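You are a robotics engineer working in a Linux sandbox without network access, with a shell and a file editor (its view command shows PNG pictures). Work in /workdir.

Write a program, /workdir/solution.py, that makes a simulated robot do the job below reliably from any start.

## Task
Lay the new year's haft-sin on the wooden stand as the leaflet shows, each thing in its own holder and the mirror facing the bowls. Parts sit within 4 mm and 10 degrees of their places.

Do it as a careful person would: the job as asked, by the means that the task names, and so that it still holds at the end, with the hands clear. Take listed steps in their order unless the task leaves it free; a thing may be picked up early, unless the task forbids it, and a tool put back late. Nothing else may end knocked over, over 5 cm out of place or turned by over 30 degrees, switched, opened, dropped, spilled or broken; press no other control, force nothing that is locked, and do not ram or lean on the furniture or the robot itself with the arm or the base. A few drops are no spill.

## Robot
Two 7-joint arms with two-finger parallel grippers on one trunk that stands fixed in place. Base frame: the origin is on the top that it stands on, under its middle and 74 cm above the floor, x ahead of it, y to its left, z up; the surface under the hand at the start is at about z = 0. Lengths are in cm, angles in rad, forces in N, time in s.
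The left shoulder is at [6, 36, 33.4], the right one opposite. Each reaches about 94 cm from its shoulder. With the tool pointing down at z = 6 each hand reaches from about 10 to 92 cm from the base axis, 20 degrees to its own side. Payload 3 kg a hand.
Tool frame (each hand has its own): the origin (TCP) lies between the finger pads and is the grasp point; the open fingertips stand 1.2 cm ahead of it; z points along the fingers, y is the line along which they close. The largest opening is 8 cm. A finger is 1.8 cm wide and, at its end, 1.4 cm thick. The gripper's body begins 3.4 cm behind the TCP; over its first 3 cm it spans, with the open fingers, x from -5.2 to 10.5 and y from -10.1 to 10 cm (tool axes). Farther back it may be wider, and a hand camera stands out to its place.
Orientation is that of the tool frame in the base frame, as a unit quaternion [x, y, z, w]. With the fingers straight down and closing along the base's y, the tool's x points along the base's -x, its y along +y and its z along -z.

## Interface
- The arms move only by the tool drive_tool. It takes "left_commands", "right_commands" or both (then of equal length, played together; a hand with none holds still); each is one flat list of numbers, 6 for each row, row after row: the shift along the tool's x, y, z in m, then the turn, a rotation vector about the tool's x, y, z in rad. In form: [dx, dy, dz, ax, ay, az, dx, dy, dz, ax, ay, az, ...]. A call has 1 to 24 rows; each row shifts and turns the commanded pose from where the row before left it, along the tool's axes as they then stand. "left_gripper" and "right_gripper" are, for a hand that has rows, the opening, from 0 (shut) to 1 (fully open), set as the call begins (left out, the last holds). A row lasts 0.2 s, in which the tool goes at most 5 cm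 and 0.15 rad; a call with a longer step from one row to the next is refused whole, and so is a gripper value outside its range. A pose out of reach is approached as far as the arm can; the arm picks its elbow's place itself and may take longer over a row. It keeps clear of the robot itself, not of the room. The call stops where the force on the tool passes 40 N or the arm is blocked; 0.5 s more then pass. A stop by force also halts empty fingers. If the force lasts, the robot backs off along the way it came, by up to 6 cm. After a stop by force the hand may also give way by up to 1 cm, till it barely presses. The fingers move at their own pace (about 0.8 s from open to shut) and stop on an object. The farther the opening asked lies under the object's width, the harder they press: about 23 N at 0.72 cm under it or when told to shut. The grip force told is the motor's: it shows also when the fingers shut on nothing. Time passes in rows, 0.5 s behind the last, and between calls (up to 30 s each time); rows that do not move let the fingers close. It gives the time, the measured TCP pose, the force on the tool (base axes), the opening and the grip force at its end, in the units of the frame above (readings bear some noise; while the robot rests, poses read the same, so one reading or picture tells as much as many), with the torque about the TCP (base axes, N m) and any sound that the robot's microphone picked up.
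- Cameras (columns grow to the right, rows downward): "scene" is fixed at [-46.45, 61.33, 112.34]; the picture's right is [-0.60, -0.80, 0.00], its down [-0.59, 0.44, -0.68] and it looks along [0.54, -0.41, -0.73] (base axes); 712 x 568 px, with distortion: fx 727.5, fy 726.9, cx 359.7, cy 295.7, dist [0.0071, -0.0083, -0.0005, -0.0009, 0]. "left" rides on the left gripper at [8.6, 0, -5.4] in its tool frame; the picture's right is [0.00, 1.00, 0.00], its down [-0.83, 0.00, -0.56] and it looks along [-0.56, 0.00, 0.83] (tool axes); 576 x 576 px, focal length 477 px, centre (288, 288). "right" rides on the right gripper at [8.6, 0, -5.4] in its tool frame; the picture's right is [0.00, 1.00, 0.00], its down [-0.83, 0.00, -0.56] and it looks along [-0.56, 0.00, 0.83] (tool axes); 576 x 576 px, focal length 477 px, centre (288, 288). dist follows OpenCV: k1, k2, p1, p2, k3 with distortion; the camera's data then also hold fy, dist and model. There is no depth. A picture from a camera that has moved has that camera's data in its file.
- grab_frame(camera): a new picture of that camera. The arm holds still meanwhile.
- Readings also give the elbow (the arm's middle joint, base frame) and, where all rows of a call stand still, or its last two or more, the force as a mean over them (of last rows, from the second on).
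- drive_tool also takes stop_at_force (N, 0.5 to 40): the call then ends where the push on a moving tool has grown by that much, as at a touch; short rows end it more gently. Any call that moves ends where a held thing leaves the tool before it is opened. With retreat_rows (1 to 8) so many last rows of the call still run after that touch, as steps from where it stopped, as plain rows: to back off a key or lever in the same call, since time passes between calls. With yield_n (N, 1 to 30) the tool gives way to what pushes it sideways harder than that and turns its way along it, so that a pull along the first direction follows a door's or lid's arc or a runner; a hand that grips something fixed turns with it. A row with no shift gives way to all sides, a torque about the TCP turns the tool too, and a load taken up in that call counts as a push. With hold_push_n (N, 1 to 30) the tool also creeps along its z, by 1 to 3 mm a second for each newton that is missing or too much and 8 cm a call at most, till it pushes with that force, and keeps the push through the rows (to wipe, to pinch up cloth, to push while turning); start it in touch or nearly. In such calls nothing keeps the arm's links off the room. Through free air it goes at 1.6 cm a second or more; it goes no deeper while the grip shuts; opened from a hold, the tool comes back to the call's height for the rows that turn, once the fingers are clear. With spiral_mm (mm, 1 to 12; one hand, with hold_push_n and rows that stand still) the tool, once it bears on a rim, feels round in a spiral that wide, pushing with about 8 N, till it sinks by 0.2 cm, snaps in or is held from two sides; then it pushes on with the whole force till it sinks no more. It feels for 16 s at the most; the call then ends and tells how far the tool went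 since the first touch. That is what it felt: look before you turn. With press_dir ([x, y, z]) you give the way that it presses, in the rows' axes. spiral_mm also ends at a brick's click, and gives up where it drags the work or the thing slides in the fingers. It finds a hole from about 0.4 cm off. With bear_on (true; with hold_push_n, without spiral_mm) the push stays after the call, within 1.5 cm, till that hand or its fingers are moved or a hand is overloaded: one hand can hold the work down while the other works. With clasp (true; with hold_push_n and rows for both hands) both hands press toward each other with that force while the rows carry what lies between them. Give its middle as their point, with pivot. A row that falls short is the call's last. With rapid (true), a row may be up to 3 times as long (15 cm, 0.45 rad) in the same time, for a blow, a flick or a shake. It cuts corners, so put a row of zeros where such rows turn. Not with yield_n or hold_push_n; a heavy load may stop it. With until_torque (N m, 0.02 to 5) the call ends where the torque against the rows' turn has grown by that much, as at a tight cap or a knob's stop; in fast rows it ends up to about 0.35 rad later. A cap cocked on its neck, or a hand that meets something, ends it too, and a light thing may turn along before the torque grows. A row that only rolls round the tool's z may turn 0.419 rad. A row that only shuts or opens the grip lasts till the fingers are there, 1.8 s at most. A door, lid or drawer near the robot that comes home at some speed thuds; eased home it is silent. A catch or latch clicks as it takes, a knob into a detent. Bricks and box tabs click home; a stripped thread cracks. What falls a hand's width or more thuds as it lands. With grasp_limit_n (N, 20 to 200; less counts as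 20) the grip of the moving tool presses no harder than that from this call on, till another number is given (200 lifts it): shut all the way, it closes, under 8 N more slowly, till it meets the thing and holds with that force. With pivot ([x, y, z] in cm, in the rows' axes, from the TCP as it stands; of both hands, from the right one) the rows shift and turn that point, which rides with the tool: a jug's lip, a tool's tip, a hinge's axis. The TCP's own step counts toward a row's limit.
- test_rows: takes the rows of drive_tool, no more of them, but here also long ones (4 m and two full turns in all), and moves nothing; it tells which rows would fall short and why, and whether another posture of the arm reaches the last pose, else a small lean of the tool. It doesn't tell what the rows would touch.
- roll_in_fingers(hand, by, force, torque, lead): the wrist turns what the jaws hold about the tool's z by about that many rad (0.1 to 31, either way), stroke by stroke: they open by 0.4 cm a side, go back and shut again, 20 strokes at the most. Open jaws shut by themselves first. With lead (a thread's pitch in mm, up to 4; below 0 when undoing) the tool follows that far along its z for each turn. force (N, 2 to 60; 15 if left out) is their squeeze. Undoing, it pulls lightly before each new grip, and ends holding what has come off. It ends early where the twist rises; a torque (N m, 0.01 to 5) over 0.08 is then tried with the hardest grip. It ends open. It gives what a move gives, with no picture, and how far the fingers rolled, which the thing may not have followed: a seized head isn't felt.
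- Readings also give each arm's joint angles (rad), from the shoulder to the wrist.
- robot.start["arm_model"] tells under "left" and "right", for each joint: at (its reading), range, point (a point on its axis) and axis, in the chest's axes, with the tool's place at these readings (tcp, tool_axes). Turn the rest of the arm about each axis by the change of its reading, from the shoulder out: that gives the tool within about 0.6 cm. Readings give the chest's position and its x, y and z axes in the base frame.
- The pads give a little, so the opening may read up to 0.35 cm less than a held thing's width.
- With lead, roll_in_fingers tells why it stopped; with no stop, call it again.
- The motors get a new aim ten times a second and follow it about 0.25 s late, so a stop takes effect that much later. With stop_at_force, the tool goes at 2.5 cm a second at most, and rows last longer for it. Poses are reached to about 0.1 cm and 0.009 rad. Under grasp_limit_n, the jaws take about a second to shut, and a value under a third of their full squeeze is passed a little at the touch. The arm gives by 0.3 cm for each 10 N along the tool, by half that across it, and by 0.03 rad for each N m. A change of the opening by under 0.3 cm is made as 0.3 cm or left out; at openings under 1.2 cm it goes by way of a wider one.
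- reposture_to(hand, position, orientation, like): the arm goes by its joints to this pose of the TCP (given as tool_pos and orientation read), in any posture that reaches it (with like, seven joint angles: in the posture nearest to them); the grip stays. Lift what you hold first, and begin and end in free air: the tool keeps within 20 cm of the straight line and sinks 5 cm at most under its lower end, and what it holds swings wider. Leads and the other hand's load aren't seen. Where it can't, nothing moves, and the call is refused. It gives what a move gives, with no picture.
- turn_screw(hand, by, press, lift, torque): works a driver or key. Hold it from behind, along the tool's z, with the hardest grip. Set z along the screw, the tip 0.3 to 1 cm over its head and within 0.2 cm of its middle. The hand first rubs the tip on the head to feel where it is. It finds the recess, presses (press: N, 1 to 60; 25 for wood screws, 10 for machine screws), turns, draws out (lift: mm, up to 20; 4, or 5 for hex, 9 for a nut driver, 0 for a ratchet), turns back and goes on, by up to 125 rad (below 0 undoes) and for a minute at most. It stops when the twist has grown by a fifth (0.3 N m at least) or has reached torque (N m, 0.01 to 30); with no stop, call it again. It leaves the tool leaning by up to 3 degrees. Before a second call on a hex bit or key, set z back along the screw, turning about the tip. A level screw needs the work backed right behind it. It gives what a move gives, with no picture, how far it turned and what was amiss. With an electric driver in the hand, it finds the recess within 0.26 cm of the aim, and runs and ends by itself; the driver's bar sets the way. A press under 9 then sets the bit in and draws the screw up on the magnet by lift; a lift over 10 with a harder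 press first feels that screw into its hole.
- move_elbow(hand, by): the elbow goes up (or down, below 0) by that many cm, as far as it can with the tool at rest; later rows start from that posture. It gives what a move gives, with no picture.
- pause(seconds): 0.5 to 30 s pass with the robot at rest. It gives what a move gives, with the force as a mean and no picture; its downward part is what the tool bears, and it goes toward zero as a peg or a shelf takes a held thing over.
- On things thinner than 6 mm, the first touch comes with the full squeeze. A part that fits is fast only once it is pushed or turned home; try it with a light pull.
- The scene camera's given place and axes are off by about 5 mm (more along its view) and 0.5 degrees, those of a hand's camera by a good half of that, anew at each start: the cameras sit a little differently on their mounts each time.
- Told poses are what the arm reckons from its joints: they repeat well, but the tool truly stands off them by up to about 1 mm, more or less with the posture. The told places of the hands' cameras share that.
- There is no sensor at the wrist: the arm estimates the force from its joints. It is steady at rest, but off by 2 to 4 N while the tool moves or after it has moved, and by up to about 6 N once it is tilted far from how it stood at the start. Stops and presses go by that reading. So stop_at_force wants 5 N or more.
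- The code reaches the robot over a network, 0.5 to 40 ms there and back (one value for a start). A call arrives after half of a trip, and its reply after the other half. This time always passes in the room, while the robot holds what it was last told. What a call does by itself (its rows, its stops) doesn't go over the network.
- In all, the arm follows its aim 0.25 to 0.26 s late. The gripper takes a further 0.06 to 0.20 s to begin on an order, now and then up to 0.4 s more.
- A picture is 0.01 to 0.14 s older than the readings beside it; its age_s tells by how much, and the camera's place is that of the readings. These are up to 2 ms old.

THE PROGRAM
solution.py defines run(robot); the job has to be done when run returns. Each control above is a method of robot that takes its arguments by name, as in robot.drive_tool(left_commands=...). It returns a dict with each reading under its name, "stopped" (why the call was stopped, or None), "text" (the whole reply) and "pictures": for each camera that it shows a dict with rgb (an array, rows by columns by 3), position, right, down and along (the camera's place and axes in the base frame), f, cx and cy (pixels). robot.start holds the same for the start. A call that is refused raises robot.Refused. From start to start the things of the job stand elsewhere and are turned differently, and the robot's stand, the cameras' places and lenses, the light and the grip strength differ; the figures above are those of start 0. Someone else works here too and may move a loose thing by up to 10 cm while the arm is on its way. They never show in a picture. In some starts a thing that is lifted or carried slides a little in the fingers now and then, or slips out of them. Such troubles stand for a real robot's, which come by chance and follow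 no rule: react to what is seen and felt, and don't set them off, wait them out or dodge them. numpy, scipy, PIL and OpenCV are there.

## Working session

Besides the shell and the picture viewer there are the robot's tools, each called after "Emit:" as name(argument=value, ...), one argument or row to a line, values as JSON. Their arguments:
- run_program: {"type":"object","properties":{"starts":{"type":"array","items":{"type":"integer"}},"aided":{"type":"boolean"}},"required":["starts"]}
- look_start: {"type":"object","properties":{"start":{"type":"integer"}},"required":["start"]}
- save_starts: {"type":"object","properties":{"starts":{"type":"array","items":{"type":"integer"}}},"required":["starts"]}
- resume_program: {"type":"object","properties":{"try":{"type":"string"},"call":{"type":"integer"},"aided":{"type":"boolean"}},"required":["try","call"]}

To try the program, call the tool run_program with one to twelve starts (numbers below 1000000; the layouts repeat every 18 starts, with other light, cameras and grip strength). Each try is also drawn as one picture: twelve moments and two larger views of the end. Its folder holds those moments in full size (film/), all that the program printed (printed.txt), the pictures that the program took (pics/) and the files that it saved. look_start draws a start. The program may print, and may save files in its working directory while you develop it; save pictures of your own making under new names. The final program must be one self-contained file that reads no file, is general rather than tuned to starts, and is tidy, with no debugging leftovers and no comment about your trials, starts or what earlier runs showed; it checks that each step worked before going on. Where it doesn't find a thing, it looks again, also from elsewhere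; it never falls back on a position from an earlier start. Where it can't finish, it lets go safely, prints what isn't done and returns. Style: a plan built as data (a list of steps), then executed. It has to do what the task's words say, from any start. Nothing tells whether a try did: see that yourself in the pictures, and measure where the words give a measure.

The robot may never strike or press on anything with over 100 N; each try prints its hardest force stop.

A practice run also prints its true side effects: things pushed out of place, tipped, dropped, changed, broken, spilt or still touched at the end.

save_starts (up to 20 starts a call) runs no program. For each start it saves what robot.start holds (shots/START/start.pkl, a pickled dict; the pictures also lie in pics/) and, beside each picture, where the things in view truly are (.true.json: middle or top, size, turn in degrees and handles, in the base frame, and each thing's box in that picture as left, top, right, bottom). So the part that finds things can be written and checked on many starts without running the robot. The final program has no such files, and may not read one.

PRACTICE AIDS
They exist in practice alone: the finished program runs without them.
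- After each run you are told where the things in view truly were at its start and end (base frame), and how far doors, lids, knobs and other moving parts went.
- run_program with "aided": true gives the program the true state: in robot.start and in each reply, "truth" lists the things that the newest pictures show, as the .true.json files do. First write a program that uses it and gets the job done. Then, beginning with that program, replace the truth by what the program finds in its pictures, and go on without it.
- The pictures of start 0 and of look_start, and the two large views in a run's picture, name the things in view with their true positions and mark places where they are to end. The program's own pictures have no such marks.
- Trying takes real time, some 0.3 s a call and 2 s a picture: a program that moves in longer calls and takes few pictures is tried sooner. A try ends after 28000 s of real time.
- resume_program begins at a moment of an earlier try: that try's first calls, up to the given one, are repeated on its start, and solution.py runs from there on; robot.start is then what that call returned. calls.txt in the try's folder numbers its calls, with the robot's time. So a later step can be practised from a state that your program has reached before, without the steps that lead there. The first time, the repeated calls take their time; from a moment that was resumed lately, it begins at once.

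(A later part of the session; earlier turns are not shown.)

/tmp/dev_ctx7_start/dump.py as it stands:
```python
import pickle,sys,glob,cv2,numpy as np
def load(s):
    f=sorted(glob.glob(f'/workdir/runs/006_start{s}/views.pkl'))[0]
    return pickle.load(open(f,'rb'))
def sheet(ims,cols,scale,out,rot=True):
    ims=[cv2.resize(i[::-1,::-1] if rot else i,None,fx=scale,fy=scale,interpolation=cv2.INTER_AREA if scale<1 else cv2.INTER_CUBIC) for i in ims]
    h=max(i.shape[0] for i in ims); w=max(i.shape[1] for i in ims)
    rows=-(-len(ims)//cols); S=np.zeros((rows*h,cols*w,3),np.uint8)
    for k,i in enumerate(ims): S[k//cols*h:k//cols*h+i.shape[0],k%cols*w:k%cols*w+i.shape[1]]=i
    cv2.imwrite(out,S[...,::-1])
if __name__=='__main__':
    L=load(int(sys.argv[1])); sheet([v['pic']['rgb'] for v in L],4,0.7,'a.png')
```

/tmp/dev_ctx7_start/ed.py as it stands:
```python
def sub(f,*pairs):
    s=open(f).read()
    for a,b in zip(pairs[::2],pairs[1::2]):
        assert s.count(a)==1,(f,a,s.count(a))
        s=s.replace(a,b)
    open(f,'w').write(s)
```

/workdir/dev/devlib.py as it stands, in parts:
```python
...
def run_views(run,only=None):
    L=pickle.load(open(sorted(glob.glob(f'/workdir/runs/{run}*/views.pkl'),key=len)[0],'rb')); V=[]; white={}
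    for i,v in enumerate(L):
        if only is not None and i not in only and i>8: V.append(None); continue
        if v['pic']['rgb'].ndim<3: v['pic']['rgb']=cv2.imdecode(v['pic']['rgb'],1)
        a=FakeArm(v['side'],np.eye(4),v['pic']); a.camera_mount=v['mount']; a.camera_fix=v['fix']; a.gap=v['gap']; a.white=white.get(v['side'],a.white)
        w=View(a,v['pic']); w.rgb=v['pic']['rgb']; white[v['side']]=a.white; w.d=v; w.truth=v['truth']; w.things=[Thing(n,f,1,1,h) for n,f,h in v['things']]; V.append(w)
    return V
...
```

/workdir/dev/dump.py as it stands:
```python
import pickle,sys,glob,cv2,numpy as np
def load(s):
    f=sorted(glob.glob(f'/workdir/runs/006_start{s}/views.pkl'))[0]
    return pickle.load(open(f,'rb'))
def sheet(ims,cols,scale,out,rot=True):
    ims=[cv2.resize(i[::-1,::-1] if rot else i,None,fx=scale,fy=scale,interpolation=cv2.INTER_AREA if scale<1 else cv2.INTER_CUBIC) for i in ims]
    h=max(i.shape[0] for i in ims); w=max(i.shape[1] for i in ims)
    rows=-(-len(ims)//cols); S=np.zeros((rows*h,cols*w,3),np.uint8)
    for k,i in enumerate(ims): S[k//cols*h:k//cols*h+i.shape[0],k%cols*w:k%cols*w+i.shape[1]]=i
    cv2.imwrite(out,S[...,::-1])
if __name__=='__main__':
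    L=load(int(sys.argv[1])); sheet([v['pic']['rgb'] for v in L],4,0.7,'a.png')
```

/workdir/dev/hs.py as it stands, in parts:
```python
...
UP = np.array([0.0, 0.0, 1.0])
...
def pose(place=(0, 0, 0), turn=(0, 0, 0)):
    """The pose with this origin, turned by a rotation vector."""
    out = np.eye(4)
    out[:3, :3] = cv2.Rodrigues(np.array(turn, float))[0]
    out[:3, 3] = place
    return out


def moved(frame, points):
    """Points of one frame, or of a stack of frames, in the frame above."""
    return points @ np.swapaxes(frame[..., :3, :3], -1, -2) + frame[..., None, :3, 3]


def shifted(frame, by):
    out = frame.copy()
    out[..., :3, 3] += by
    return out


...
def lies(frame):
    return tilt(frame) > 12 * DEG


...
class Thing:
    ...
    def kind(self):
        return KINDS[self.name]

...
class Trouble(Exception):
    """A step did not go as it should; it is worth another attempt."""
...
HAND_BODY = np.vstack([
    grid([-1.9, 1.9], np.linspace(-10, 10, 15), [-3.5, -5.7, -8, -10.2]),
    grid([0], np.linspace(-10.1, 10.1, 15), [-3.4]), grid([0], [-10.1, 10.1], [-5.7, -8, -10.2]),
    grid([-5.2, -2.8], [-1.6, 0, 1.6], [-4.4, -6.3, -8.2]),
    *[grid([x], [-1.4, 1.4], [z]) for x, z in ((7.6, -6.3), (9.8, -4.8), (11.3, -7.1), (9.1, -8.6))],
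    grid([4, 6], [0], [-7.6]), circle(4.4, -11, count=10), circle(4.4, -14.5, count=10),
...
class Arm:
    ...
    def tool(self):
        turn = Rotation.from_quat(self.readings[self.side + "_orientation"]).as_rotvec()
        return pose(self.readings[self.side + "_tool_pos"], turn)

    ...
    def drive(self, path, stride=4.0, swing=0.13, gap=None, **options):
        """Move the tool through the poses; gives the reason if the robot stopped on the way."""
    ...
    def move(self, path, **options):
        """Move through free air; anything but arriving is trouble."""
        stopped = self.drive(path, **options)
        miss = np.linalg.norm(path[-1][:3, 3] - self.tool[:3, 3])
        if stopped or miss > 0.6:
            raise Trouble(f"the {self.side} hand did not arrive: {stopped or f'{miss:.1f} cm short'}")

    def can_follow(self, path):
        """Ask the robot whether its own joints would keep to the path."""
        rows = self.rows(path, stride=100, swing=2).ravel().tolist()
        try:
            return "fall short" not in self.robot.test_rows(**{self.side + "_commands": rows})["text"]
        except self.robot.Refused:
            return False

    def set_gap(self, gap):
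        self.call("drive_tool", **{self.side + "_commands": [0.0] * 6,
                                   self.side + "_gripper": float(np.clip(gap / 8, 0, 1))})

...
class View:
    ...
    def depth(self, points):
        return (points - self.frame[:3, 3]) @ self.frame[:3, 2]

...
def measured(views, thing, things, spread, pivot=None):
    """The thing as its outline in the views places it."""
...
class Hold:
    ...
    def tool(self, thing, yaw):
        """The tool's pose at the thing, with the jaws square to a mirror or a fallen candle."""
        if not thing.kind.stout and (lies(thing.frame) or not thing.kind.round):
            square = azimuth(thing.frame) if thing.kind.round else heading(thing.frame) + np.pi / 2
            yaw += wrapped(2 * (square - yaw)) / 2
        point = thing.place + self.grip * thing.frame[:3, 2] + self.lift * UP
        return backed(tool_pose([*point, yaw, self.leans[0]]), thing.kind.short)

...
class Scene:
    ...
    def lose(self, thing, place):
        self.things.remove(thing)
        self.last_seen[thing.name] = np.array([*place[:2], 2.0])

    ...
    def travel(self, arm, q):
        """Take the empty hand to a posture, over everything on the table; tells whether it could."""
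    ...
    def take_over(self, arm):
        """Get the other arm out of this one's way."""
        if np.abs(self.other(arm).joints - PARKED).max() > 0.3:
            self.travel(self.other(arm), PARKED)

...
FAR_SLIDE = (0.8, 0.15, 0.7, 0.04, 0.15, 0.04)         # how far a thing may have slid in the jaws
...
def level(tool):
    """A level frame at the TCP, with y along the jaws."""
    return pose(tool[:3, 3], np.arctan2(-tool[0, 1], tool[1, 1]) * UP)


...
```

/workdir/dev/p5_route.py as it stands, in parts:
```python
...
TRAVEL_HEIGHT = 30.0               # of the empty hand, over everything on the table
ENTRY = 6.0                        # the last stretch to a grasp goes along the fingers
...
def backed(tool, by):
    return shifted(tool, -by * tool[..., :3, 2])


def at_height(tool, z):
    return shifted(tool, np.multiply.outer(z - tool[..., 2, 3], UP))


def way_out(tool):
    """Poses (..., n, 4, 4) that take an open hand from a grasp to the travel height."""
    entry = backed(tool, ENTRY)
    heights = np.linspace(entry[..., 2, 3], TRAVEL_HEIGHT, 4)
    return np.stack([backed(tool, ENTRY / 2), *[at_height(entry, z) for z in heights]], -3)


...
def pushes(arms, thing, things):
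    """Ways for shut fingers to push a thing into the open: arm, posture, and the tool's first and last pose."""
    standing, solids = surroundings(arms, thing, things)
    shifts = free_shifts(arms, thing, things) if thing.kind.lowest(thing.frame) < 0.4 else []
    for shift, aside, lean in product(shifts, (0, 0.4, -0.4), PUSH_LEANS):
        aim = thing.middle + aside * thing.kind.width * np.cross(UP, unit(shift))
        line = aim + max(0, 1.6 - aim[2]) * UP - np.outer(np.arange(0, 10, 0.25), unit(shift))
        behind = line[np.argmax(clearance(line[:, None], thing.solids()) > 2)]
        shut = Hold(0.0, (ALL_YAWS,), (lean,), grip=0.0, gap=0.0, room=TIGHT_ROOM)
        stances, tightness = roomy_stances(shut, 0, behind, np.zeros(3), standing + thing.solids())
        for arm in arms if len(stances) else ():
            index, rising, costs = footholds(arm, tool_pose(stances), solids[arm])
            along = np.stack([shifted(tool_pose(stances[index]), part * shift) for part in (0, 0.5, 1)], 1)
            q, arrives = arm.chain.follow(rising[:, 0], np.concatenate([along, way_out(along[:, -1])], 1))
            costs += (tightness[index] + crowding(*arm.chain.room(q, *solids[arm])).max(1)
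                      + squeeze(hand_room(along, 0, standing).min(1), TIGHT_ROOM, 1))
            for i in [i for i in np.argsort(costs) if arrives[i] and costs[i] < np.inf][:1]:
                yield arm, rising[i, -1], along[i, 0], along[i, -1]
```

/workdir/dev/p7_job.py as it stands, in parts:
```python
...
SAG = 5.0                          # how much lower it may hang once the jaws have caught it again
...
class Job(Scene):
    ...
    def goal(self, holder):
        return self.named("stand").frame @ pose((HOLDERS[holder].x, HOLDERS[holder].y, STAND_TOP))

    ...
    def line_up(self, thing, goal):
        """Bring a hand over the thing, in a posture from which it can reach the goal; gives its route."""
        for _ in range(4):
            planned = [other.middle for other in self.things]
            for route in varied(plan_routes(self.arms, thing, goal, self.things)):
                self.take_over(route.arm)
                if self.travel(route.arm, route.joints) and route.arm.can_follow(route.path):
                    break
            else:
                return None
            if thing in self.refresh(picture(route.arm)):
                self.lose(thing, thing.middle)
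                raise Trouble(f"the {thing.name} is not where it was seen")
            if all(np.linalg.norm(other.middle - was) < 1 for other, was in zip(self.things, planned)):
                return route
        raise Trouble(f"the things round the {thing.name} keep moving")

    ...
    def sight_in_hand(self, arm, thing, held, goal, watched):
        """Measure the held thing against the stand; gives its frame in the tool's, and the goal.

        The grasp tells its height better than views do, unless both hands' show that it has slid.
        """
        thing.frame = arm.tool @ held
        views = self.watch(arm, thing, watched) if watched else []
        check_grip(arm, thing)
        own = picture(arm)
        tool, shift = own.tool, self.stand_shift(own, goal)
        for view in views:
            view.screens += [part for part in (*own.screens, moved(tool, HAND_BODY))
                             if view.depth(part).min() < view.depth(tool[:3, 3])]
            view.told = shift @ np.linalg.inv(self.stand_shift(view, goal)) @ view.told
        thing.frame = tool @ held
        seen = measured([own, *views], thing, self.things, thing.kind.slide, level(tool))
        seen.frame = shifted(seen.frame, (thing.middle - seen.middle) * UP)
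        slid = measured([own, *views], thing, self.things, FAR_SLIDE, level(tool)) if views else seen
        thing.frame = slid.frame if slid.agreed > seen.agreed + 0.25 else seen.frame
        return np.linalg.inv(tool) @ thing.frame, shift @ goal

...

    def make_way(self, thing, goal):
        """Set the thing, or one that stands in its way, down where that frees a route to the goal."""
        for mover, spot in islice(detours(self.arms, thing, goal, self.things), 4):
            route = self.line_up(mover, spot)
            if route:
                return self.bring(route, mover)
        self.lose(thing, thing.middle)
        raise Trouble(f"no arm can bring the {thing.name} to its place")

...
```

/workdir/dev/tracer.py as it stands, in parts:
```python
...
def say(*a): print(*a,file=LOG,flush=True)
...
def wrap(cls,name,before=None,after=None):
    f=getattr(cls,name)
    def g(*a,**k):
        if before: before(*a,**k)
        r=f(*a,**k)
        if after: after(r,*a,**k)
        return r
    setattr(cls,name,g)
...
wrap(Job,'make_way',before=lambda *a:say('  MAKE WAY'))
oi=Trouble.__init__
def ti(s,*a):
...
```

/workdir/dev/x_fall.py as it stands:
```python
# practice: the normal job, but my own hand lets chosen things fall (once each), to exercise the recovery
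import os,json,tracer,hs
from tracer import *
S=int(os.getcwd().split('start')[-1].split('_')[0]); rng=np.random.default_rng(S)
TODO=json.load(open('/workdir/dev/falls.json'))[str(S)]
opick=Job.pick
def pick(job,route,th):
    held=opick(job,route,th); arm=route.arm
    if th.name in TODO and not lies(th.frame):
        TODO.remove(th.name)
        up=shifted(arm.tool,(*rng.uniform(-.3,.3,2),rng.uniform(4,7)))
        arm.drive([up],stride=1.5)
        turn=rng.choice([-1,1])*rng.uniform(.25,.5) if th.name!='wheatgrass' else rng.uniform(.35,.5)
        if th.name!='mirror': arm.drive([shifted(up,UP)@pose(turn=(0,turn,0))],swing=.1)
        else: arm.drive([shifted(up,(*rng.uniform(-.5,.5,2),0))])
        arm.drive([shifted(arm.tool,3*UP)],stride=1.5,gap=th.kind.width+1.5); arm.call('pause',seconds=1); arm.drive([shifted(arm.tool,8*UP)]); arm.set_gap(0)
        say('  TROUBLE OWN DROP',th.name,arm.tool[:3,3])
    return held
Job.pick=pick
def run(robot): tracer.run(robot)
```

```bash
cd /workdir/dev; export OMP_NUM_THREADS=1 OPENBLAS_NUM_THREADS=1; cat > t_sag.py <<'EOF'
from devlib import *
for run,sets in (('037_start114',[[19,18],[22,20,21],[25,23,24]]),('037_start110',[[19,18]])):
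    V=run_views(run,only=[i for s in sets for i in s])
    for ids in sets:
        own,*views=[V[i] for i in ids]; f=[x for x in own.d['fits'] if x[0]=='sight_in_hand'][0]; tool=own.d['tool']
        th=[t for t in own.things if t.name=='mirror'][0]; th.frame=f[2]
        for view in views: view.screens += [part for part in (*own.screens, moved(tool, HAND_BODY)) if view.depth(part).min() < view.depth(tool[:3, 3])]
        for sag in (0,1.0,1.5,2.5,3.0):
            th.frame=shifted(f[2],-sag*UP); s=measured([own,*views],th,own.things,FAR_SLIDE,level(tool))
            print(run,ids,sag,'a%.2f'%s.agreed,s.place-f[2][:3,3],end=' | ' if sag<3 else '\n') if sag==0 else print(sag,'a%.2f'%s.agreed,s.place-f[2][:3,3],end=' | ' if sag<3 else '\n')
EOF
python t_sag.py
```

```text
037_start114 [19, 18] 0 a0.58 [ 0.06 -0.14 -0.28] | 1.0 a0.61 [ 0.08 -0.14 -1.38] | 1.5 a0.73 [-0.19 -0.38 -2.34] | 2.5 a0.89 [ 0.13 -0.08 -2.36] | 3.0 a0.70 [-0.09 -0.21 -2.86]
037_start114 [22, 20, 21] 0 a0.55 [ 0.06 -0.11  0.6 ] | 1.0 a0.85 [ 0.05 -0.12 -2.31] | 1.5 a0.86 [ 0.08 -0.1  -2.32] | 2.5 a0.90 [ 0.09 -0.12 -2.43] | 3.0 a0.88 [ 0.11 -0.11 -2.37]
037_start114 [25, 23, 24] 0 a0.54 [-0.1  -0.25 -0.16] | 1.0 a0.66 [ 0.01 -0.74 -2.35] | 1.5 a0.84 [ 0.04 -0.18 -2.35] | 2.5 a0.81 [ 0.03 -0.24 -2.46] | 3.0 a0.79 [ 0.03 -0.24 -2.46]
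037_start110 [19, 18] 0 a0.82 [0.07 0.09 0.04] | 1.0 a0.55 [-0.14 -0.05 -1.63] | 1.5 a0.62 [ 0.1  -0.01 -1.77] | 2.5 a0.54 [-0.    0.13 -2.18] | 3.0 a0.53 [ 0.07 -0.04 -2.26]
```

```bash
cd /workdir/dev; grep -n "def mask_for" -A16 p3_sight.py; cat p4_find.py | sed -n 86,231p
```

```text
70:    def mask_for(self, thing, things, heap=True):
71-        """The mask that leaves out what stands between the camera and the thing."""
72-        def away(other):
73-            return np.linalg.norm(other.place[:2] - self.frame[:2, 3]) - 0.5 * other.kind.hull[:, 2].max()
74-        nearer = [other for other in things if other is not thing and not other.kind.floor
75-                  and (thing.kind.floor or away(other) < away(thing))]
76-        return self.mask([moved(other.frame, other.kind.hull) for other in nearer if other.kind.grip]
77-                         + [moved(thing.frame, shape) for shape in thing.kind.heap if heap])
78-
79-    def shows(self, thing, things=()):
80-        """The share of the thing that is in the picture and not behind something."""
81-        mask = self.mask_for(thing, things, heap=False)
82-        return sample(mask, self.project(moved(thing.frame, thing.kind.hull))).mean()
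83-
84-    def laid_flat(self, image, z):
85-        """The image as it falls on the cells of the table's map, at height z."""
86-        lens = np.array([[self.focal, 0, self.centre[0]], [0, self.focal, self.centre[1]], [0, 0, 1]])
def contained(view, thing):
    """One if the thing's colour ends at its outline, down to zero if it goes on all round."""
    if not thing.kind.round or len(thing.kind.marks) > 1:
        return 1.0
    points, normals = view.outline(thing.frame, [thing.kind.hull])
    outside = view.project(moved(thing.frame, points)) + 3 * normals
    return np.clip(1.1 - 2 * sample(view.colour(*thing.kind.marks), outside).mean(), 0, 1)


def stem_direction(views, apple):
    """The way from an apple's middle to the thin dark line of its stem, and how clearly that shows."""
    ways = directions(4000)
    darkness, count = 0, 0.5
    for view in views:
        size = 2 * int(0.3 * view.focal / view.depth(apple.middle)) + 1
        lines = cv2.morphologyEx(view.log[..., 0], cv2.MORPH_BLACKHAT, np.ones((size, size))) * view.mask()
        along = sample(lines, view.project(apple.middle + np.linspace(2.2, 2.8, 5)[:, None, None] * ways))
        facing = ways @ unit(view.frame[:3, 3] - apple.middle) > 0.1
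        darkness, count = darkness + facing * np.sqrt(along).mean(0), count + facing
    return ways[np.argmax(darkness / count)], np.max(darkness / count)


def shows_back(views, mirror):
    """Whether the mirror's dark back shows where its glass should be."""
    points = moved(mirror.frame, grid([0], np.linspace(-3, 3, 5), [5, 7, 9, 11]))
    return sum((sample(view.colour("plum") * view.mask(), view.project(points)).mean() > 0.7)
               * unit(points.mean(0) - view.frame[:3, 3]) @ mirror.frame[:3, 0] for view in views) > 0.25


def faced(views, thing):
    """The thing's frame, turned where its outline can't tell: by a mirror's back or an apple's stem."""
    if thing.name == "mirror" and shows_back(views, thing):
        return thing.frame @ pose(turn=np.pi * UP)
    if thing.name == "apple":
        way, clearness = stem_direction(views, thing)
        turn = turn_onto(thing.frame[:3, 2], way if clearness > 0.27 else np.array([0.01, 0, -1]))
        if np.linalg.norm(turn) > 18 * DEG:
            return nudged(thing.frame, pose(thing.middle), np.r_[0, 0, 0, turn])
    return thing.frame


def grounded(frame, things):
    """The frame, lifted onto what is there to stand on."""
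    floors = [thing.kind.floor for thing in things
              if thing.solids()[0].distance(np.array([*frame[:2, 3], 0.3])) < 0]
    return shifted(frame, max(floors, default=0.0) * UP)


def hiding(views, things):
    """Masks for the views that leave out these things."""
    return [view.mask([moved(thing.frame, thing.kind.hull) for thing in things]) for view in views]


def sightings(views, name, things):
    """Upright things of this kind that the views may show."""
    kind = KINDS[name]
    deceiving = [thing for thing in things if thing.name in ("leaflet", "mirror") and kind.round]
    found = []
    frames = likely_frames(views, hiding(views, deceiving), kind, kind.count + 3 + 5 * (name == "garlic"))
    if name == "stand":
        frames += [frame @ pose(turn=np.pi * UP) for frame in frames[:1]]
    for frame in frames:
        guess = Thing(name, grounded(frame, things) if kind.grip else frame)
        if name == "mirror":
            guess.frame = guess.frame @ pose(turn=np.pi * UP * (frame[0, 0] < 0))
            guess.frame = faced(views, guess)
        spread = (1, 1, 0, 0, 0, 0) if kind.round else (1.2, 1.2, 0, 0, 0, 4 * DEG)
        for view in sorted(views, key=lambda view: -likeness(view, guess))[:3]:
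            if likeness(view, guess):
                seen = measured([view], guess, things, spread)
                seen.quality *= contained(view, seen) * view.shows(seen) ** 2 if kind.grip else 1
                found.append(seen)
    return found


def find(views, names, things, least=FOUND):
    """The best sightings of these kinds, no two in the same place nor in one that is taken."""
    found = []
    seen = [thing for name in names if views for thing in sightings(views, name, things)]
    for thing in sorted(seen, key=lambda thing: -thing.quality):
        rivals = [other for other in things + found if (other.kind.grip > 0) == (thing.kind.grip > 0)]
        if (thing.quality > least and sum(other.name == thing.name for other in rivals) < thing.kind.count
                and all(np.linalg.norm((other.place - thing.place)[:2]) > 3 for other in rivals)):
            found.append(thing)
    return found


def glimpses(views, name, things):
    """Poses, turned every way, that lay the skin of a thing of this kind on its colours in the views."""
    kind, found = KINDS[name], []
    if not kind.skin or not views:
        return find(views, [name], things)
    masks = hiding(views, [thing for thing in things if not thing.kind.floor])
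    blob = replace(kind, marks={next(iter(kind.skin)): disc(1.5, 2.5)})
    middles = [spot[:3, 3] + 2.5 * UP for spot in likely_frames(views, masks, blob, 2)]
    upright = likely_frames(views, masks, kind, 8)
    upright.sort(key=lambda spot: -resemblance(views, masks, kind, spot))
    middles += [spot[:3, 3] + kind.middle + UP for spot in upright[:2]]
    swing = 0.02 if kind.stout else 0.3
    for i, middle in enumerate(middles):
        if any(np.linalg.norm(middle - other) < 2.5 for other in middles[:i]):
            continue
        frames = np.array([pose(middle, turn_onto(UP, way)) @ pose(-kind.middle) for way in directions(60)])
        for size, chances in zip(np.geomspace(2, 0.2, 12), np.split(CHANCE[:240], 12)):
            steps = [pose(kind.middle + chance[:3], swing * chance[3:]) @ pose(-kind.middle)
                     for chance in size * np.vstack([CHANCE[0], chances])]
            trials = frames[:, None] @ np.array(steps)
            scores = resemblance(views, masks, kind, trials)
            frames = trials[np.arange(len(frames)), scores.argmax(1)]
        found += [Thing(name, frame, score) for frame, score in zip(frames, scores.max(1))]
    found.sort(key=lambda thing: -thing.quality)
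    return [thing for thing in found if thing.quality > max(0.58, found[0].quality - 0.15)]


def find_anyhow(views, name, things):
    """The best sighting of a thing of this kind, upright or fallen, in several views; or None."""
    def refined(guess, size):
        return measured(views, guess, things, size * np.repeat([0.2, 0.08], 3), axial(guess))

    def worth(seen):
        agreed = np.mean([measured([view], seen, things, (0.1, 0.1, 0.1, 0, 0, 0)).agreed for view in views])
        colours = resemblance(views, masks, seen.kind, seen.frame) if seen.kind.skin else 0.0
        return agreed + colours + 0.3 * min(0.0, 0.1 + clearance(moved(seen.frame, seen.kind.hull), taken))

    masks = hiding(views, [thing for thing in things if not thing.kind.floor])
    taken = [TABLE] + [thing.solids()[0] for thing in things if thing.kind.stout or thing.name == "stand"]
    rough = [refined(guess, 2.5) for guess in glimpses(views, name, things)]
    rough.sort(key=lambda seen: seen.agreed)
    found = [refined(refined(guess, 2.0), 1.0) for guess in rough[-10:]]
    found += [remeasured(views, guess, things, 0.4) for guess in find(views, [name], things)]
    found = [seen for seen in found if seen.quality > FOUND and clearance(seen.middle[None], taken) > 0.3]
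    best = max(found, key=worth, default=None)
    if not best:
        return None
    best.frame = faced(views, best)
    best = refined(best, 0.5)
    if not lies(best.frame):
        upright = replace(best, frame=pose(best.place, heading(best.frame) * UP))
        upright = measured(views, upright, things, (0.3, 0.3, 0.3, 0, 0, 0))
        best = upright if upright.agreed > best.agreed - 0.1 else best
    floor = grounded(shifted(best.frame, -best.place[2] * UP), things)
    if not lies(floor) and abs(floor[2, 3] - best.place[2]) < 0.45:
        best.frame = floor
    return best
```

```bash
cd /workdir/dev; export OMP_NUM_THREADS=1 OPENBLAS_NUM_THREADS=1; python - <<'EOF'
from ed import sub
sub('p7_job.py',
'''        slid = measured([own, *views], thing, self.things, FAR_SLIDE, level(tool)) if views else seen
''','''        guesses = [replace(thing, frame=shifted(thing.frame, -sag * UP))
                   for sag in ([0] if thing.kind.stout else np.arange(0, SAG - 1, 1.2)) if views]
        slid = max((measured([own, *views], guess, self.things, FAR_SLIDE, level(tool)) for guess in guesses),
                   key=lambda one: one.agreed, default=seen)
''',
'''    def make_way(self, thing, goal):
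        """Set the thing, or one that stands in its way, down where that frees a route to the goal."""
''','''    def push_free(self, thing):
        """Push the thing into the open with shut fingers, if they can get behind it; gives its shift."""
        for arm, joints, first, last in islice(pushes(self.arms, thing, self.things), 8):
            entry = backed(first, ENTRY)
            self.take_over(arm)
            if self.travel(arm, joints) and arm.can_follow([entry, first, last, way_out(last)[-1]]):
                arm.set_gap(0)
                arm.move([at_height(entry, TRAVEL_HEIGHT), entry])
                arm.drive([first, last], stride=1.0, stop_at_force=10)
                arm.move([backed(arm.tool, ENTRY)], stride=1.0)
                return last[:3, 3] - first[:3, 3]
        return np.zeros(3)

    def make_way(self, thing, goal):
        """Set the thing, or one in its way, down where that frees a route to the goal; or else push it."""
''',
'''        self.lose(thing, thing.middle)
        raise Trouble(f"no arm can bring the {thing.name} to its place")
''','''        self.lose(thing, thing.middle + self.push_free(thing))
        raise Trouble(f"no arm can take the {thing.name} to its place from where it was")
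''')
sub('p5_route.py','''    """Ways for shut fingers to push a thing into the open: arm, posture, and the tool's first and last pose."""''',
'''    """Ways for shut fingers to push a thing into the open: arm, posture, first and last tool pose."""''')
sub('tracer.py',"oi=Trouble.__init__","wrap(Job,'push_free',after=lambda r,job,th:say('  TROUBLE PUSHED',th.name,r,[a.tool[:3,3] for a in job.arms]))\noi=Trouble.__init__")
EOF
./build.sh; awk 'length>110{print FILENAME": "FNR}' p*.py; cat x_resume.py; grep -n "TROUBLE\|MAKE WAY" ../runs/037_start11[15]/trace.txt | head -30 | cut -c1-170
```

```text
# practice: run the whole job anew from a resumed moment (needs shots/N/start.pkl)
import os,pickle,tracer,hs
from tracer import *
S=int(os.getcwd().split('start')[-1].split('_')[0])
def main(robot):
    saved=pickle.load(open(f'/workdir/shots/{S}/start.pkl','rb'))
    now=robot.pause(seconds=.5)
    robot.start={**saved,**now,'pictures':{c:robot.grab_frame(camera=c)['pictures'][c] for c in('left','right')}}
    hs.ATTEMPTS=int(open('/workdir/dev/attempts.txt').read())
    hs.run(robot)
def run(robot): tracer.run(robot,main)
../runs/037_start111/trace.txt:32:  TROUBLE OWN DROP wheatgrass [67.18 48.13 21.  ]
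../runs/037_start111/trace.txt:33:  TROUBLE the wheatgrass has slipped in the fingers or out of them t 244.7 call 166 0.0 8.0
../runs/037_start111/trace.txt:48:  MAKE WAY
../runs/037_start111/trace.txt:49:  TROUBLE no arm can bring the wheatgrass to its place t 317.4 call 209
../runs/037_start111/trace.txt:64:  MAKE WAY
../runs/037_start111/trace.txt:65:  TROUBLE no arm can bring the wheatgrass to its place t 415.4 call 246
../runs/037_start111/trace.txt:80:  MAKE WAY
../runs/037_start111/trace.txt:81:  TROUBLE no arm can bring the wheatgrass to its place t 513.5 call 283
../runs/037_start111/trace.txt:96:  MAKE WAY
../runs/037_start111/trace.txt:97:  TROUBLE no arm can bring the wheatgrass to its place t 610.1 call 320
../runs/037_start111/trace.txt:112:  MAKE WAY
../runs/037_start111/trace.txt:113:  TROUBLE no arm can bring the wheatgrass to its place t 709.1 call 357
../runs/037_start111/trace.txt:128:  MAKE WAY
../runs/037_start111/trace.txt:129:  TROUBLE no arm can bring the wheatgrass to its place t 808.2 call 394
../runs/037_start111/trace.txt:144:  MAKE WAY
../runs/037_start111/trace.txt:145:  TROUBLE no arm can bring the wheatgrass to its place t 907.1 call 431
../runs/037_start111/trace.txt:160:  MAKE WAY
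../runs/037_start111/trace.txt:161:  TROUBLE no arm can bring the wheatgrass to its place t 1005.0 call 468
../runs/037_start111/trace.txt:176:  MAKE WAY
../runs/037_start111/trace.txt:177:  TROUBLE no arm can bring the wheatgrass to its place t 1104.2 call 505
../runs/037_start111/trace.txt:190:  MAKE WAY
../runs/037_start111/trace.txt:191:  TROUBLE no arm can bring the wheatgrass to its place t 1185.0 call 533
../runs/037_start111/trace.txt:206:  MAKE WAY
../runs/037_start111/trace.txt:207:  TROUBLE no arm can bring the wheatgrass to its place t 1286.9 call 575
../runs/037_start111/trace.txt:222:  MAKE WAY
../runs/037_start111/trace.txt:223:  TROUBLE no arm can bring the wheatgrass to its place t 1382.3 call 612
../runs/037_start111/trace.txt:238:  MAKE WAY
../runs/037_start111/trace.txt:239:  TROUBLE no arm can bring the wheatgrass to its place t 1478.1 call 649
../runs/037_start111/trace.txt:253:  TROUBLE DEADEND the wheatgrass does not come to sit in the back middle ring
../runs/037_start115/trace.txt:34:  TROUBLE the wheatgrass is not under the hand t 281.8 call 179
```

```bash
cd /workdir/dev; cat >> x_fall.py <<'EOF'
# from start 120 on: push each fallen thing once before anything else, to exercise the push
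PUSHED=set(); oline=Job.line_up; oway=Job.make_way
def first_push(th): return 120<=S<130 and lies(th.frame) and th.name not in PUSHED
Job.line_up=lambda job,th,g: None if first_push(th) else oline(job,th,g)
def way(job,th,g):
    if not first_push(th): return oway(job,th,g)
    PUSHED.add(th.name); job.lose(th,th.middle+job.push_free(th)) if 0 else None
    sh=job.push_free(th); job.lose(th,th.middle+sh); raise Trouble('own push')
Job.make_way=way
EOF
cat > falls.json <<'EOF'
{"111":["wheatgrass"],"115":["wheatgrass"],"121":["wheatgrass","candle"],"122":["candle","yellow egg","sumac"],"123":["wheatgrass","apple"],"124":["candle","wheatgrass"]}
EOF
cat ../solution.py
```

```text
import sys; sys.path.insert(0,'/workdir/dev')
from x_fall import run
```

Emit:
run_program(
  starts=[111,115,121,122,123,124],
  aided=true,
)

```text
start 111: the program ran to its end; ended at 1686 s after 704 calls; force stops 0; side effects: none; picture: runs/038_start111/film.png
truly, at the start (base frame, cm): samanu bowl middle [55.6, 26.2, 2.0], turned 176.0 degrees; coin bowl middle [13.4, 3.5, 2.0], turned -150.0 degrees; oleaster bowl middle [43.3, 71.7, 2.4], turned 78.0 degrees; garlic bowl middle [41.8, -24.0, 2.9], turned 132.0 degrees; wheatgrass bowl middle [67.6, 48.1, 4.4], turned -144.0 degrees; small apple middle [14.7, 47.6, 2.6], turned -109.0 degrees; brass mirror middle [42.2, 52.5, 9.1], turned -105.0 degrees; red taper candle middle [41.0, 59.6, 6.3], turned -105.0 degrees; red taper candle middle [37.7, 47.0, 6.3], turned -105.0 degrees; yellow wooden egg middle [49.0, -8.6, 2.7], turned 70.0 degrees; leaflet middle [65.1, -8.1, 13.3], turned -86.0 degrees; candle holder middle [40.5, 53.0, 1.4], turned -105.0 degrees; egg rest middle [43.0, -11.5, 1.0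], turned -90.0 degrees; wooden stand middle [33.2, 20.0, 2.1], turned -90.0 degrees
truly, at the end (base frame, cm): sumac bowl middle [19.3, -23.6, 2.3], turned -63.0 degrees; samanu bowl middle [55.6, 26.2, 2.0], turned 176.0 degrees; coin bowl middle [13.4, 3.5, 2.0], turned -150.0 degrees; oleaster bowl middle [43.3, 71.7, 2.4], turned 78.0 degrees; vinegar bowl middle [16.2, 17.2, 1.8], turned 44.0 degrees; wheatgrass bowl middle [74.8, 26.8, 2.7], turned 123.0 degrees; small apple middle [14.7, 47.6, 2.6], turned -109.0 degrees; brass mirror middle [41.2, 20.0, 10.1], turned -90.0 degrees; red taper candle middle [40.8, 8.5, 7.3], turned 135.0 degrees; blue wooden egg middle [23.1, -6.9, 2.7], turned -33.0 degrees; red taper candle middle [40.8, 31.5, 7.3], turned -128.0 degrees
Stopped: the wheatgrass does not come to sit in the back middle ring.
Not done: step 4, the wheatgrass into the back middle ring.
Not done: step 5, the apple into the back right ring.
Not done: step 5, the garlic into the back left ring.
Not done: step 6, the yellow egg into the right cup.
Not done: step 6, the blue egg into the left cup.
Not done: step 7, the samanu into the second front ring.
Not done: step 7, the sumac into the first front ring.
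Not done: step 8, the vinegar into the fifth front ring.
Not done: step 8, the oleaster into the fourth front ring.
Not done: step 8, the coins into the third front ring.

start 115: the program ran to its end; ended at 4919 s after 2623 calls; force stops 0; side effects: none; picture: runs/038_start115/film.png
truly, at the start (base frame, cm): sumac bowl middle [30.3, -22.2, 2.3], turned 42.0 degrees; samanu bowl middle [5.4, 16.1, 2.0], turned -12.0 degrees; oleaster bowl middle [63.9, 37.2, 2.4], turned -26.0 degrees; vinegar bowl middle [15.1, 2.4, 1.8], turned -96.0 degrees; garlic bowl middle [34.6, -32.1, 2.9], turned -91.0 degrees; wheatgrass bowl middle [26.8, 38.9, 4.4], turned 168.0 degrees; small apple middle [18.3, 45.8, 2.6], turned -68.0 degrees; brass mirror middle [44.9, 35.9, 9.1], turned -88.0 degrees; red taper candle middle [41.7, 42.3, 6.3], turned -88.0 degrees; red taper candle middle [42.2, 29.3, 6.3], turned -88.0 degrees; yellow wooden egg middle [48.1, -18.9, 2.7], turned -83.0 degrees; leaflet middle [64.1, -20.7, 13.3], turned -94.0 degrees; candle holder middle [43.1, 35.8, 1.4], turned -88.0 degrees; egg rest middle [43.0, -26.5, 1.0], turned -90.0 degrees; wooden stand middle [33.2, 5.0, 2.1], turned -90.0 degrees
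truly, at the end (base frame, cm): sumac bowl middle [27.5, 21.1, 4.1], turned -18.0 degrees; samanu bowl middle [26.8, 13.1, 3.8], turned -38.0 degrees; coin bowl middle [34.2, 5.0, 3.8], turned 148.0 degrees; garlic bowl middle [34.6, 13.4, 4.7], turned 39.0 degrees; wheatgrass bowl middle [54.2, 12.0, 4.4], turned -155.0 degrees; small apple middle [34.2, -3.6, 4.4], turned 160.0 degrees; brass mirror middle [41.2, 5.0, 10.1], turned -90.0 degrees; red taper candle middle [40.8, -6.5, 7.3], turned -147.0 degrees; blue wooden egg middle [35.0, 21.4, 4.5], turned -107.0 degrees; red taper candle middle [40.8, 16.4, 7.3], turned -88.0 degrees
Stopped: the coins does not come to sit in the third front ring.
Not done: step 8, the coins into the third front ring.

start 121: the program ran to its end; ended at 2835 s after 1524 calls; force stops 3, the hardest at 49 N; side effects: none; picture: runs/038_start121/film.png
truly, at the start (base frame, cm): sumac bowl middle [17.5, 3.5, 2.3], turned 65.0 degrees; samanu bowl middle [15.0, 16.1, 2.0], turned -126.0 degrees; oleaster bowl middle [25.3, 35.5, 2.4], turned -94.0 degrees; vinegar bowl middle [30.4, -24.6, 1.8], turned 15.0 degrees; garlic bowl middle [14.3, -16.3, 2.9], turned 106.0 degrees; wheatgrass bowl middle [53.9, 24.9, 4.4], turned -15.0 degrees; small apple middle [25.0, 60.0, 2.6], turned -156.0 degrees; brass mirror middle [42.9, 44.9, 9.1], turned -58.0 degrees; red taper candle middle [36.9, 48.7, 6.3], turned -58.0 degrees; blue wooden egg middle [16.4, -5.8, 2.7], turned 112.0 degrees; red taper candle middle [43.8, 37.8, 6.3], turned -58.0 degrees; yellow wooden egg middle [49.2, -6.2, 2.7], turned 167.0 degrees; candle holder middle [41.3, 43.9, 1.4], turned -58.0 degrees; leaflet middle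 [65.0, -17.9, 13.3], turned -86.0 degrees; wooden stand middle [33.2, 10.0, 2.1], turned -90.0 degrees; egg rest middle [43.0, -21.5, 1.0], turned -90.0 degrees
truly, at the end (base frame, cm): sumac bowl middle [27.6, 26.0, 4.1], turned 45.0 degrees; samanu bowl middle [26.8, 18.1, 3.8], turned -90.0 degrees; coin bowl middle [26.5, 10.0, 3.8], turned 105.0 degrees; oleaster bowl middle [26.9, 2.0, 4.2], turned 79.0 degrees; vinegar bowl middle [27.4, -6.0, 3.6], turned 18.0 degrees; garlic bowl middle [34.4, 18.6, 4.7], turned -109.0 degrees; wheatgrass bowl middle [34.1, 10.1, 6.2], turned 57.0 degrees; small apple middle [34.2, 1.6, 4.4], turned 4.0 degrees; brass mirror middle [41.2, 9.9, 10.1], turned -90.0 degrees; red taper candle middle [40.8, -1.5, 7.3], turned -131.0 degrees; blue wooden egg middle [34.8, 26.6, 4.5], turned -160.0 degrees; red taper candle middle [40.7, 21.5, 7.3], turned -40.0 degrees; yellow wooden egg middle [34.9, -6.6, 4.6], turned 71.0 degrees

start 122: the program ran to its end; ended at 2570 s after 1353 calls; force stops 1, the hardest at 40 N; side effects: none; picture: runs/038_start122/film.png
truly, at the start (base frame, cm): sumac bowl middle [14.3, 13.8, 2.3], turned -78.0 degrees; samanu bowl middle [54.0, 43.1, 2.0], turned 167.0 degrees; oleaster bowl middle [32.9, 31.4, 2.4], turned 158.0 degrees; vinegar bowl middle [30.2, -23.6, 1.8], turned 41.0 degrees; garlic bowl middle [17.4, -10.4, 2.9], turned -121.0 degrees; wheatgrass bowl middle [21.7, 39.2, 4.4], turned 58.0 degrees; small apple middle [55.4, 17.5, 2.6], turned 22.0 degrees; brass mirror middle [44.6, 42.0, 9.1], turned -87.0 degrees; red taper candle middle [41.3, 48.3, 6.3], turned -87.0 degrees; blue wooden egg middle [48.8, -3.3, 2.7], turned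 13.0 degrees; red taper candle middle [42.0, 35.4, 6.3], turned -87.0 degrees; yellow wooden egg middle [50.0, -28.3, 2.7], turned 116.0 degrees; candle holder middle [42.8, 41.9, 1.4], turned -87.0 degrees; leaflet middle [64.6, -19.6, 13.3], turned -88.0 degrees; wooden stand middle [33.2, 5.0, 2.1], turned -90.0 degrees
truly, at the end (base frame, cm): sumac bowl middle [27.6, 20.9, 4.1], turned -154.0 degrees; samanu bowl middle [26.9, 13.0, 3.8], turned -170.0 degrees; coin bowl middle [26.5, 5.0, 3.8], turned 0.0 degrees; oleaster bowl middle [26.8, -3.1, 4.2], turned -162.0 degrees; garlic bowl middle [34.5, 13.6, 4.7], turned 6.0 degrees; wheatgrass bowl middle [34.3, 5.0, 6.2], turned -52.0 degrees; small apple middle [34.5, -3.5, 4.4], turned 19.0 degrees; brass mirror middle [41.2, 5.1, 10.1], turned -90.0 degrees; red taper candle middle [40.8, -6.5, 7.3], turned -163.0 degrees; blue wooden egg middle [35.0, 21.4, 4.5], turned 33.0 degrees; red taper candle middle [40.8, 16.5, 7.3], turned 70.0 degrees

start 123: the program ran to its end; ended at 2643 s after 1234 calls; force stops 0; side effects: none; picture: runs/038_start123/film.png
truly, at the start (base frame, cm): samanu bowl middle [31.1, 35.7, 2.0], turned -138.0 degrees; coin bowl middle [17.1, -45.8, 2.0], turned -99.0 degrees; vinegar bowl middle [39.1, -57.7, 1.8], turned 149.0 degrees; garlic bowl middle [32.4, -46.4, 2.9], turned 164.0 degrees; wheatgrass bowl middle [48.7, 38.5, 4.4], turned -36.0 degrees; small apple middle [56.4, 14.5, 2.6], turned 45.0 degrees; brass mirror middle [43.2, 20.7, 9.1], turned -103.0 degrees; red taper candle middle [41.7, 27.7, 6.3], turned -103.0 degrees; blue wooden egg middle [48.9, -37.0, 2.7], turned 50.0 degrees; red taper candle middle [38.8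, 15.1, 6.3], turned -103.0 degrees; yellow wooden egg middle [49.1, -24.1, 2.7], turned -63.0 degrees; candle holder middle [41.4, 21.1, 1.4], turned -103.0 degrees; leaflet middle [64.4, -33.7, 13.3], turned -89.0 degrees; wooden stand middle [33.2, -10.0, 2.1], turned -90.0 degrees; egg rest middle [43.0, -41.5, 1.0], turned -90.0 degrees
truly, at the end (base frame, cm): sumac bowl middle [10.9, -21.0, 2.3], turned 44.0 degrees; vinegar bowl middle [39.1, -57.7, 1.8], turned 149.0 degrees; small apple middle [57.0, 9.0, 2.8], turned 138.0 degrees; brass mirror middle [41.2, -10.0, 10.1], turned -90.0 degrees; blue wooden egg middle [48.9, -37.0, 2.7], turned 50.0 degrees; red taper candle middle [40.8, 1.5, 7.3], turned -114.0 degrees; yellow wooden egg middle [49.1, -24.1, 2.7], turned -63.0 degrees
Stopped: the apple does not come to sit in the back right ring.
Not done: step 5, the apple into the back right ring.
Not done: step 5, the garlic into the back left ring.
Not done: step 6, the yellow egg into the right cup.
Not done: step 6, the blue egg into the left cup.
Not done: step 7, the samanu into the second front ring.
Not done: step 7, the sumac into the first front ring.
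Not done: step 8, the vinegar into the fifth front ring.
Not done: step 8, the oleaster into the fourth front ring.
Not done: step 8, the coins into the third front ring.

start 124: the program ran to its end; ended at 2429 s after 1266 calls; force stops 0; side effects: none; picture: runs/038_start124/film.png
truly, at the start (base frame, cm): sumac bowl middle [27.3, -45.6, 2.3], turned -44.0 degrees; samanu bowl middle [24.3, 36.9, 2.0], turned -87.0 degrees; coin bowl middle [16.7, -15.2, 2.0], turned 146.0 degrees; oleaster bowl middle [21.1, 25.2, 2.4], turned 93.0 degrees; vinegar bowl middle [25.5, -30.1, 1.8], turned 19.0 degrees; garlic bowl middle [42.7, -47.4, 2.9], turned 74.0 degrees; wheatgrass bowl middle [64.3, 21.1, 4.4], turned 115.0 degrees; small apple middle [52.5, 8.1, 2.6], turned -53.0 degrees; brass mirror middle [44.9, 32.4, 9.1], turned -92.0 degrees; red taper candle middle [42.1, 39.0, 6.3], turned -92.0 degrees; blue wooden egg middle [48.3, -9.7, 2.7], turned 154.0 degrees; red taper candle middle [41.7, 26.0, 6.3], turned -92.0 degrees; yellow wooden egg middle [50.5, -43.2, 2.7], turned 96.0 degrees; leaflet middle [65.6, -28.5, 13.3], turned -90.0 degrees; candle holder middle [43.1, 32.4, 1.4], turned -92.0 degrees; egg rest middle [43.0, -31.5, 1.0], turned -90.0 degrees
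truly, at the end (base frame, cm): sumac bowl middle [27.5, 16.1, 4.1], turned 0.0 degrees; samanu bowl middle [26.8, 8.1, 3.8], turned 76.0 degrees; coin bowl middle [26.5, 0.0, 3.8], turned 154.0 degrees; oleaster bowl middle [26.9, -8.1, 4.2], turned -91.0 degrees; vinegar bowl middle [27.5, -16.1, 3.6], turned 100.0 degrees; garlic bowl middle [34.6, 8.4, 4.7], turned -126.0 degrees; wheatgrass bowl middle [34.2, 0.0, 6.2], turned 165.0 degrees; small apple middle [34.6, -8.6, 4.4], turned -161.0 degrees; brass mirror middle [41.2, -0.1, 10.1], turned -90.0 degrees; red taper candle middle [40.8, -11.5, 7.3], turned 155.0 degrees; blue wooden egg middle [35.1, 16.4, 4.5], turned -142.0 degrees; red taper candle middle [40.9, 11.5, 7.3], turned -150.0 degrees; yellow wooden egg middle [35.0, -16.5, 4.5], turned 153.0 degrees
```

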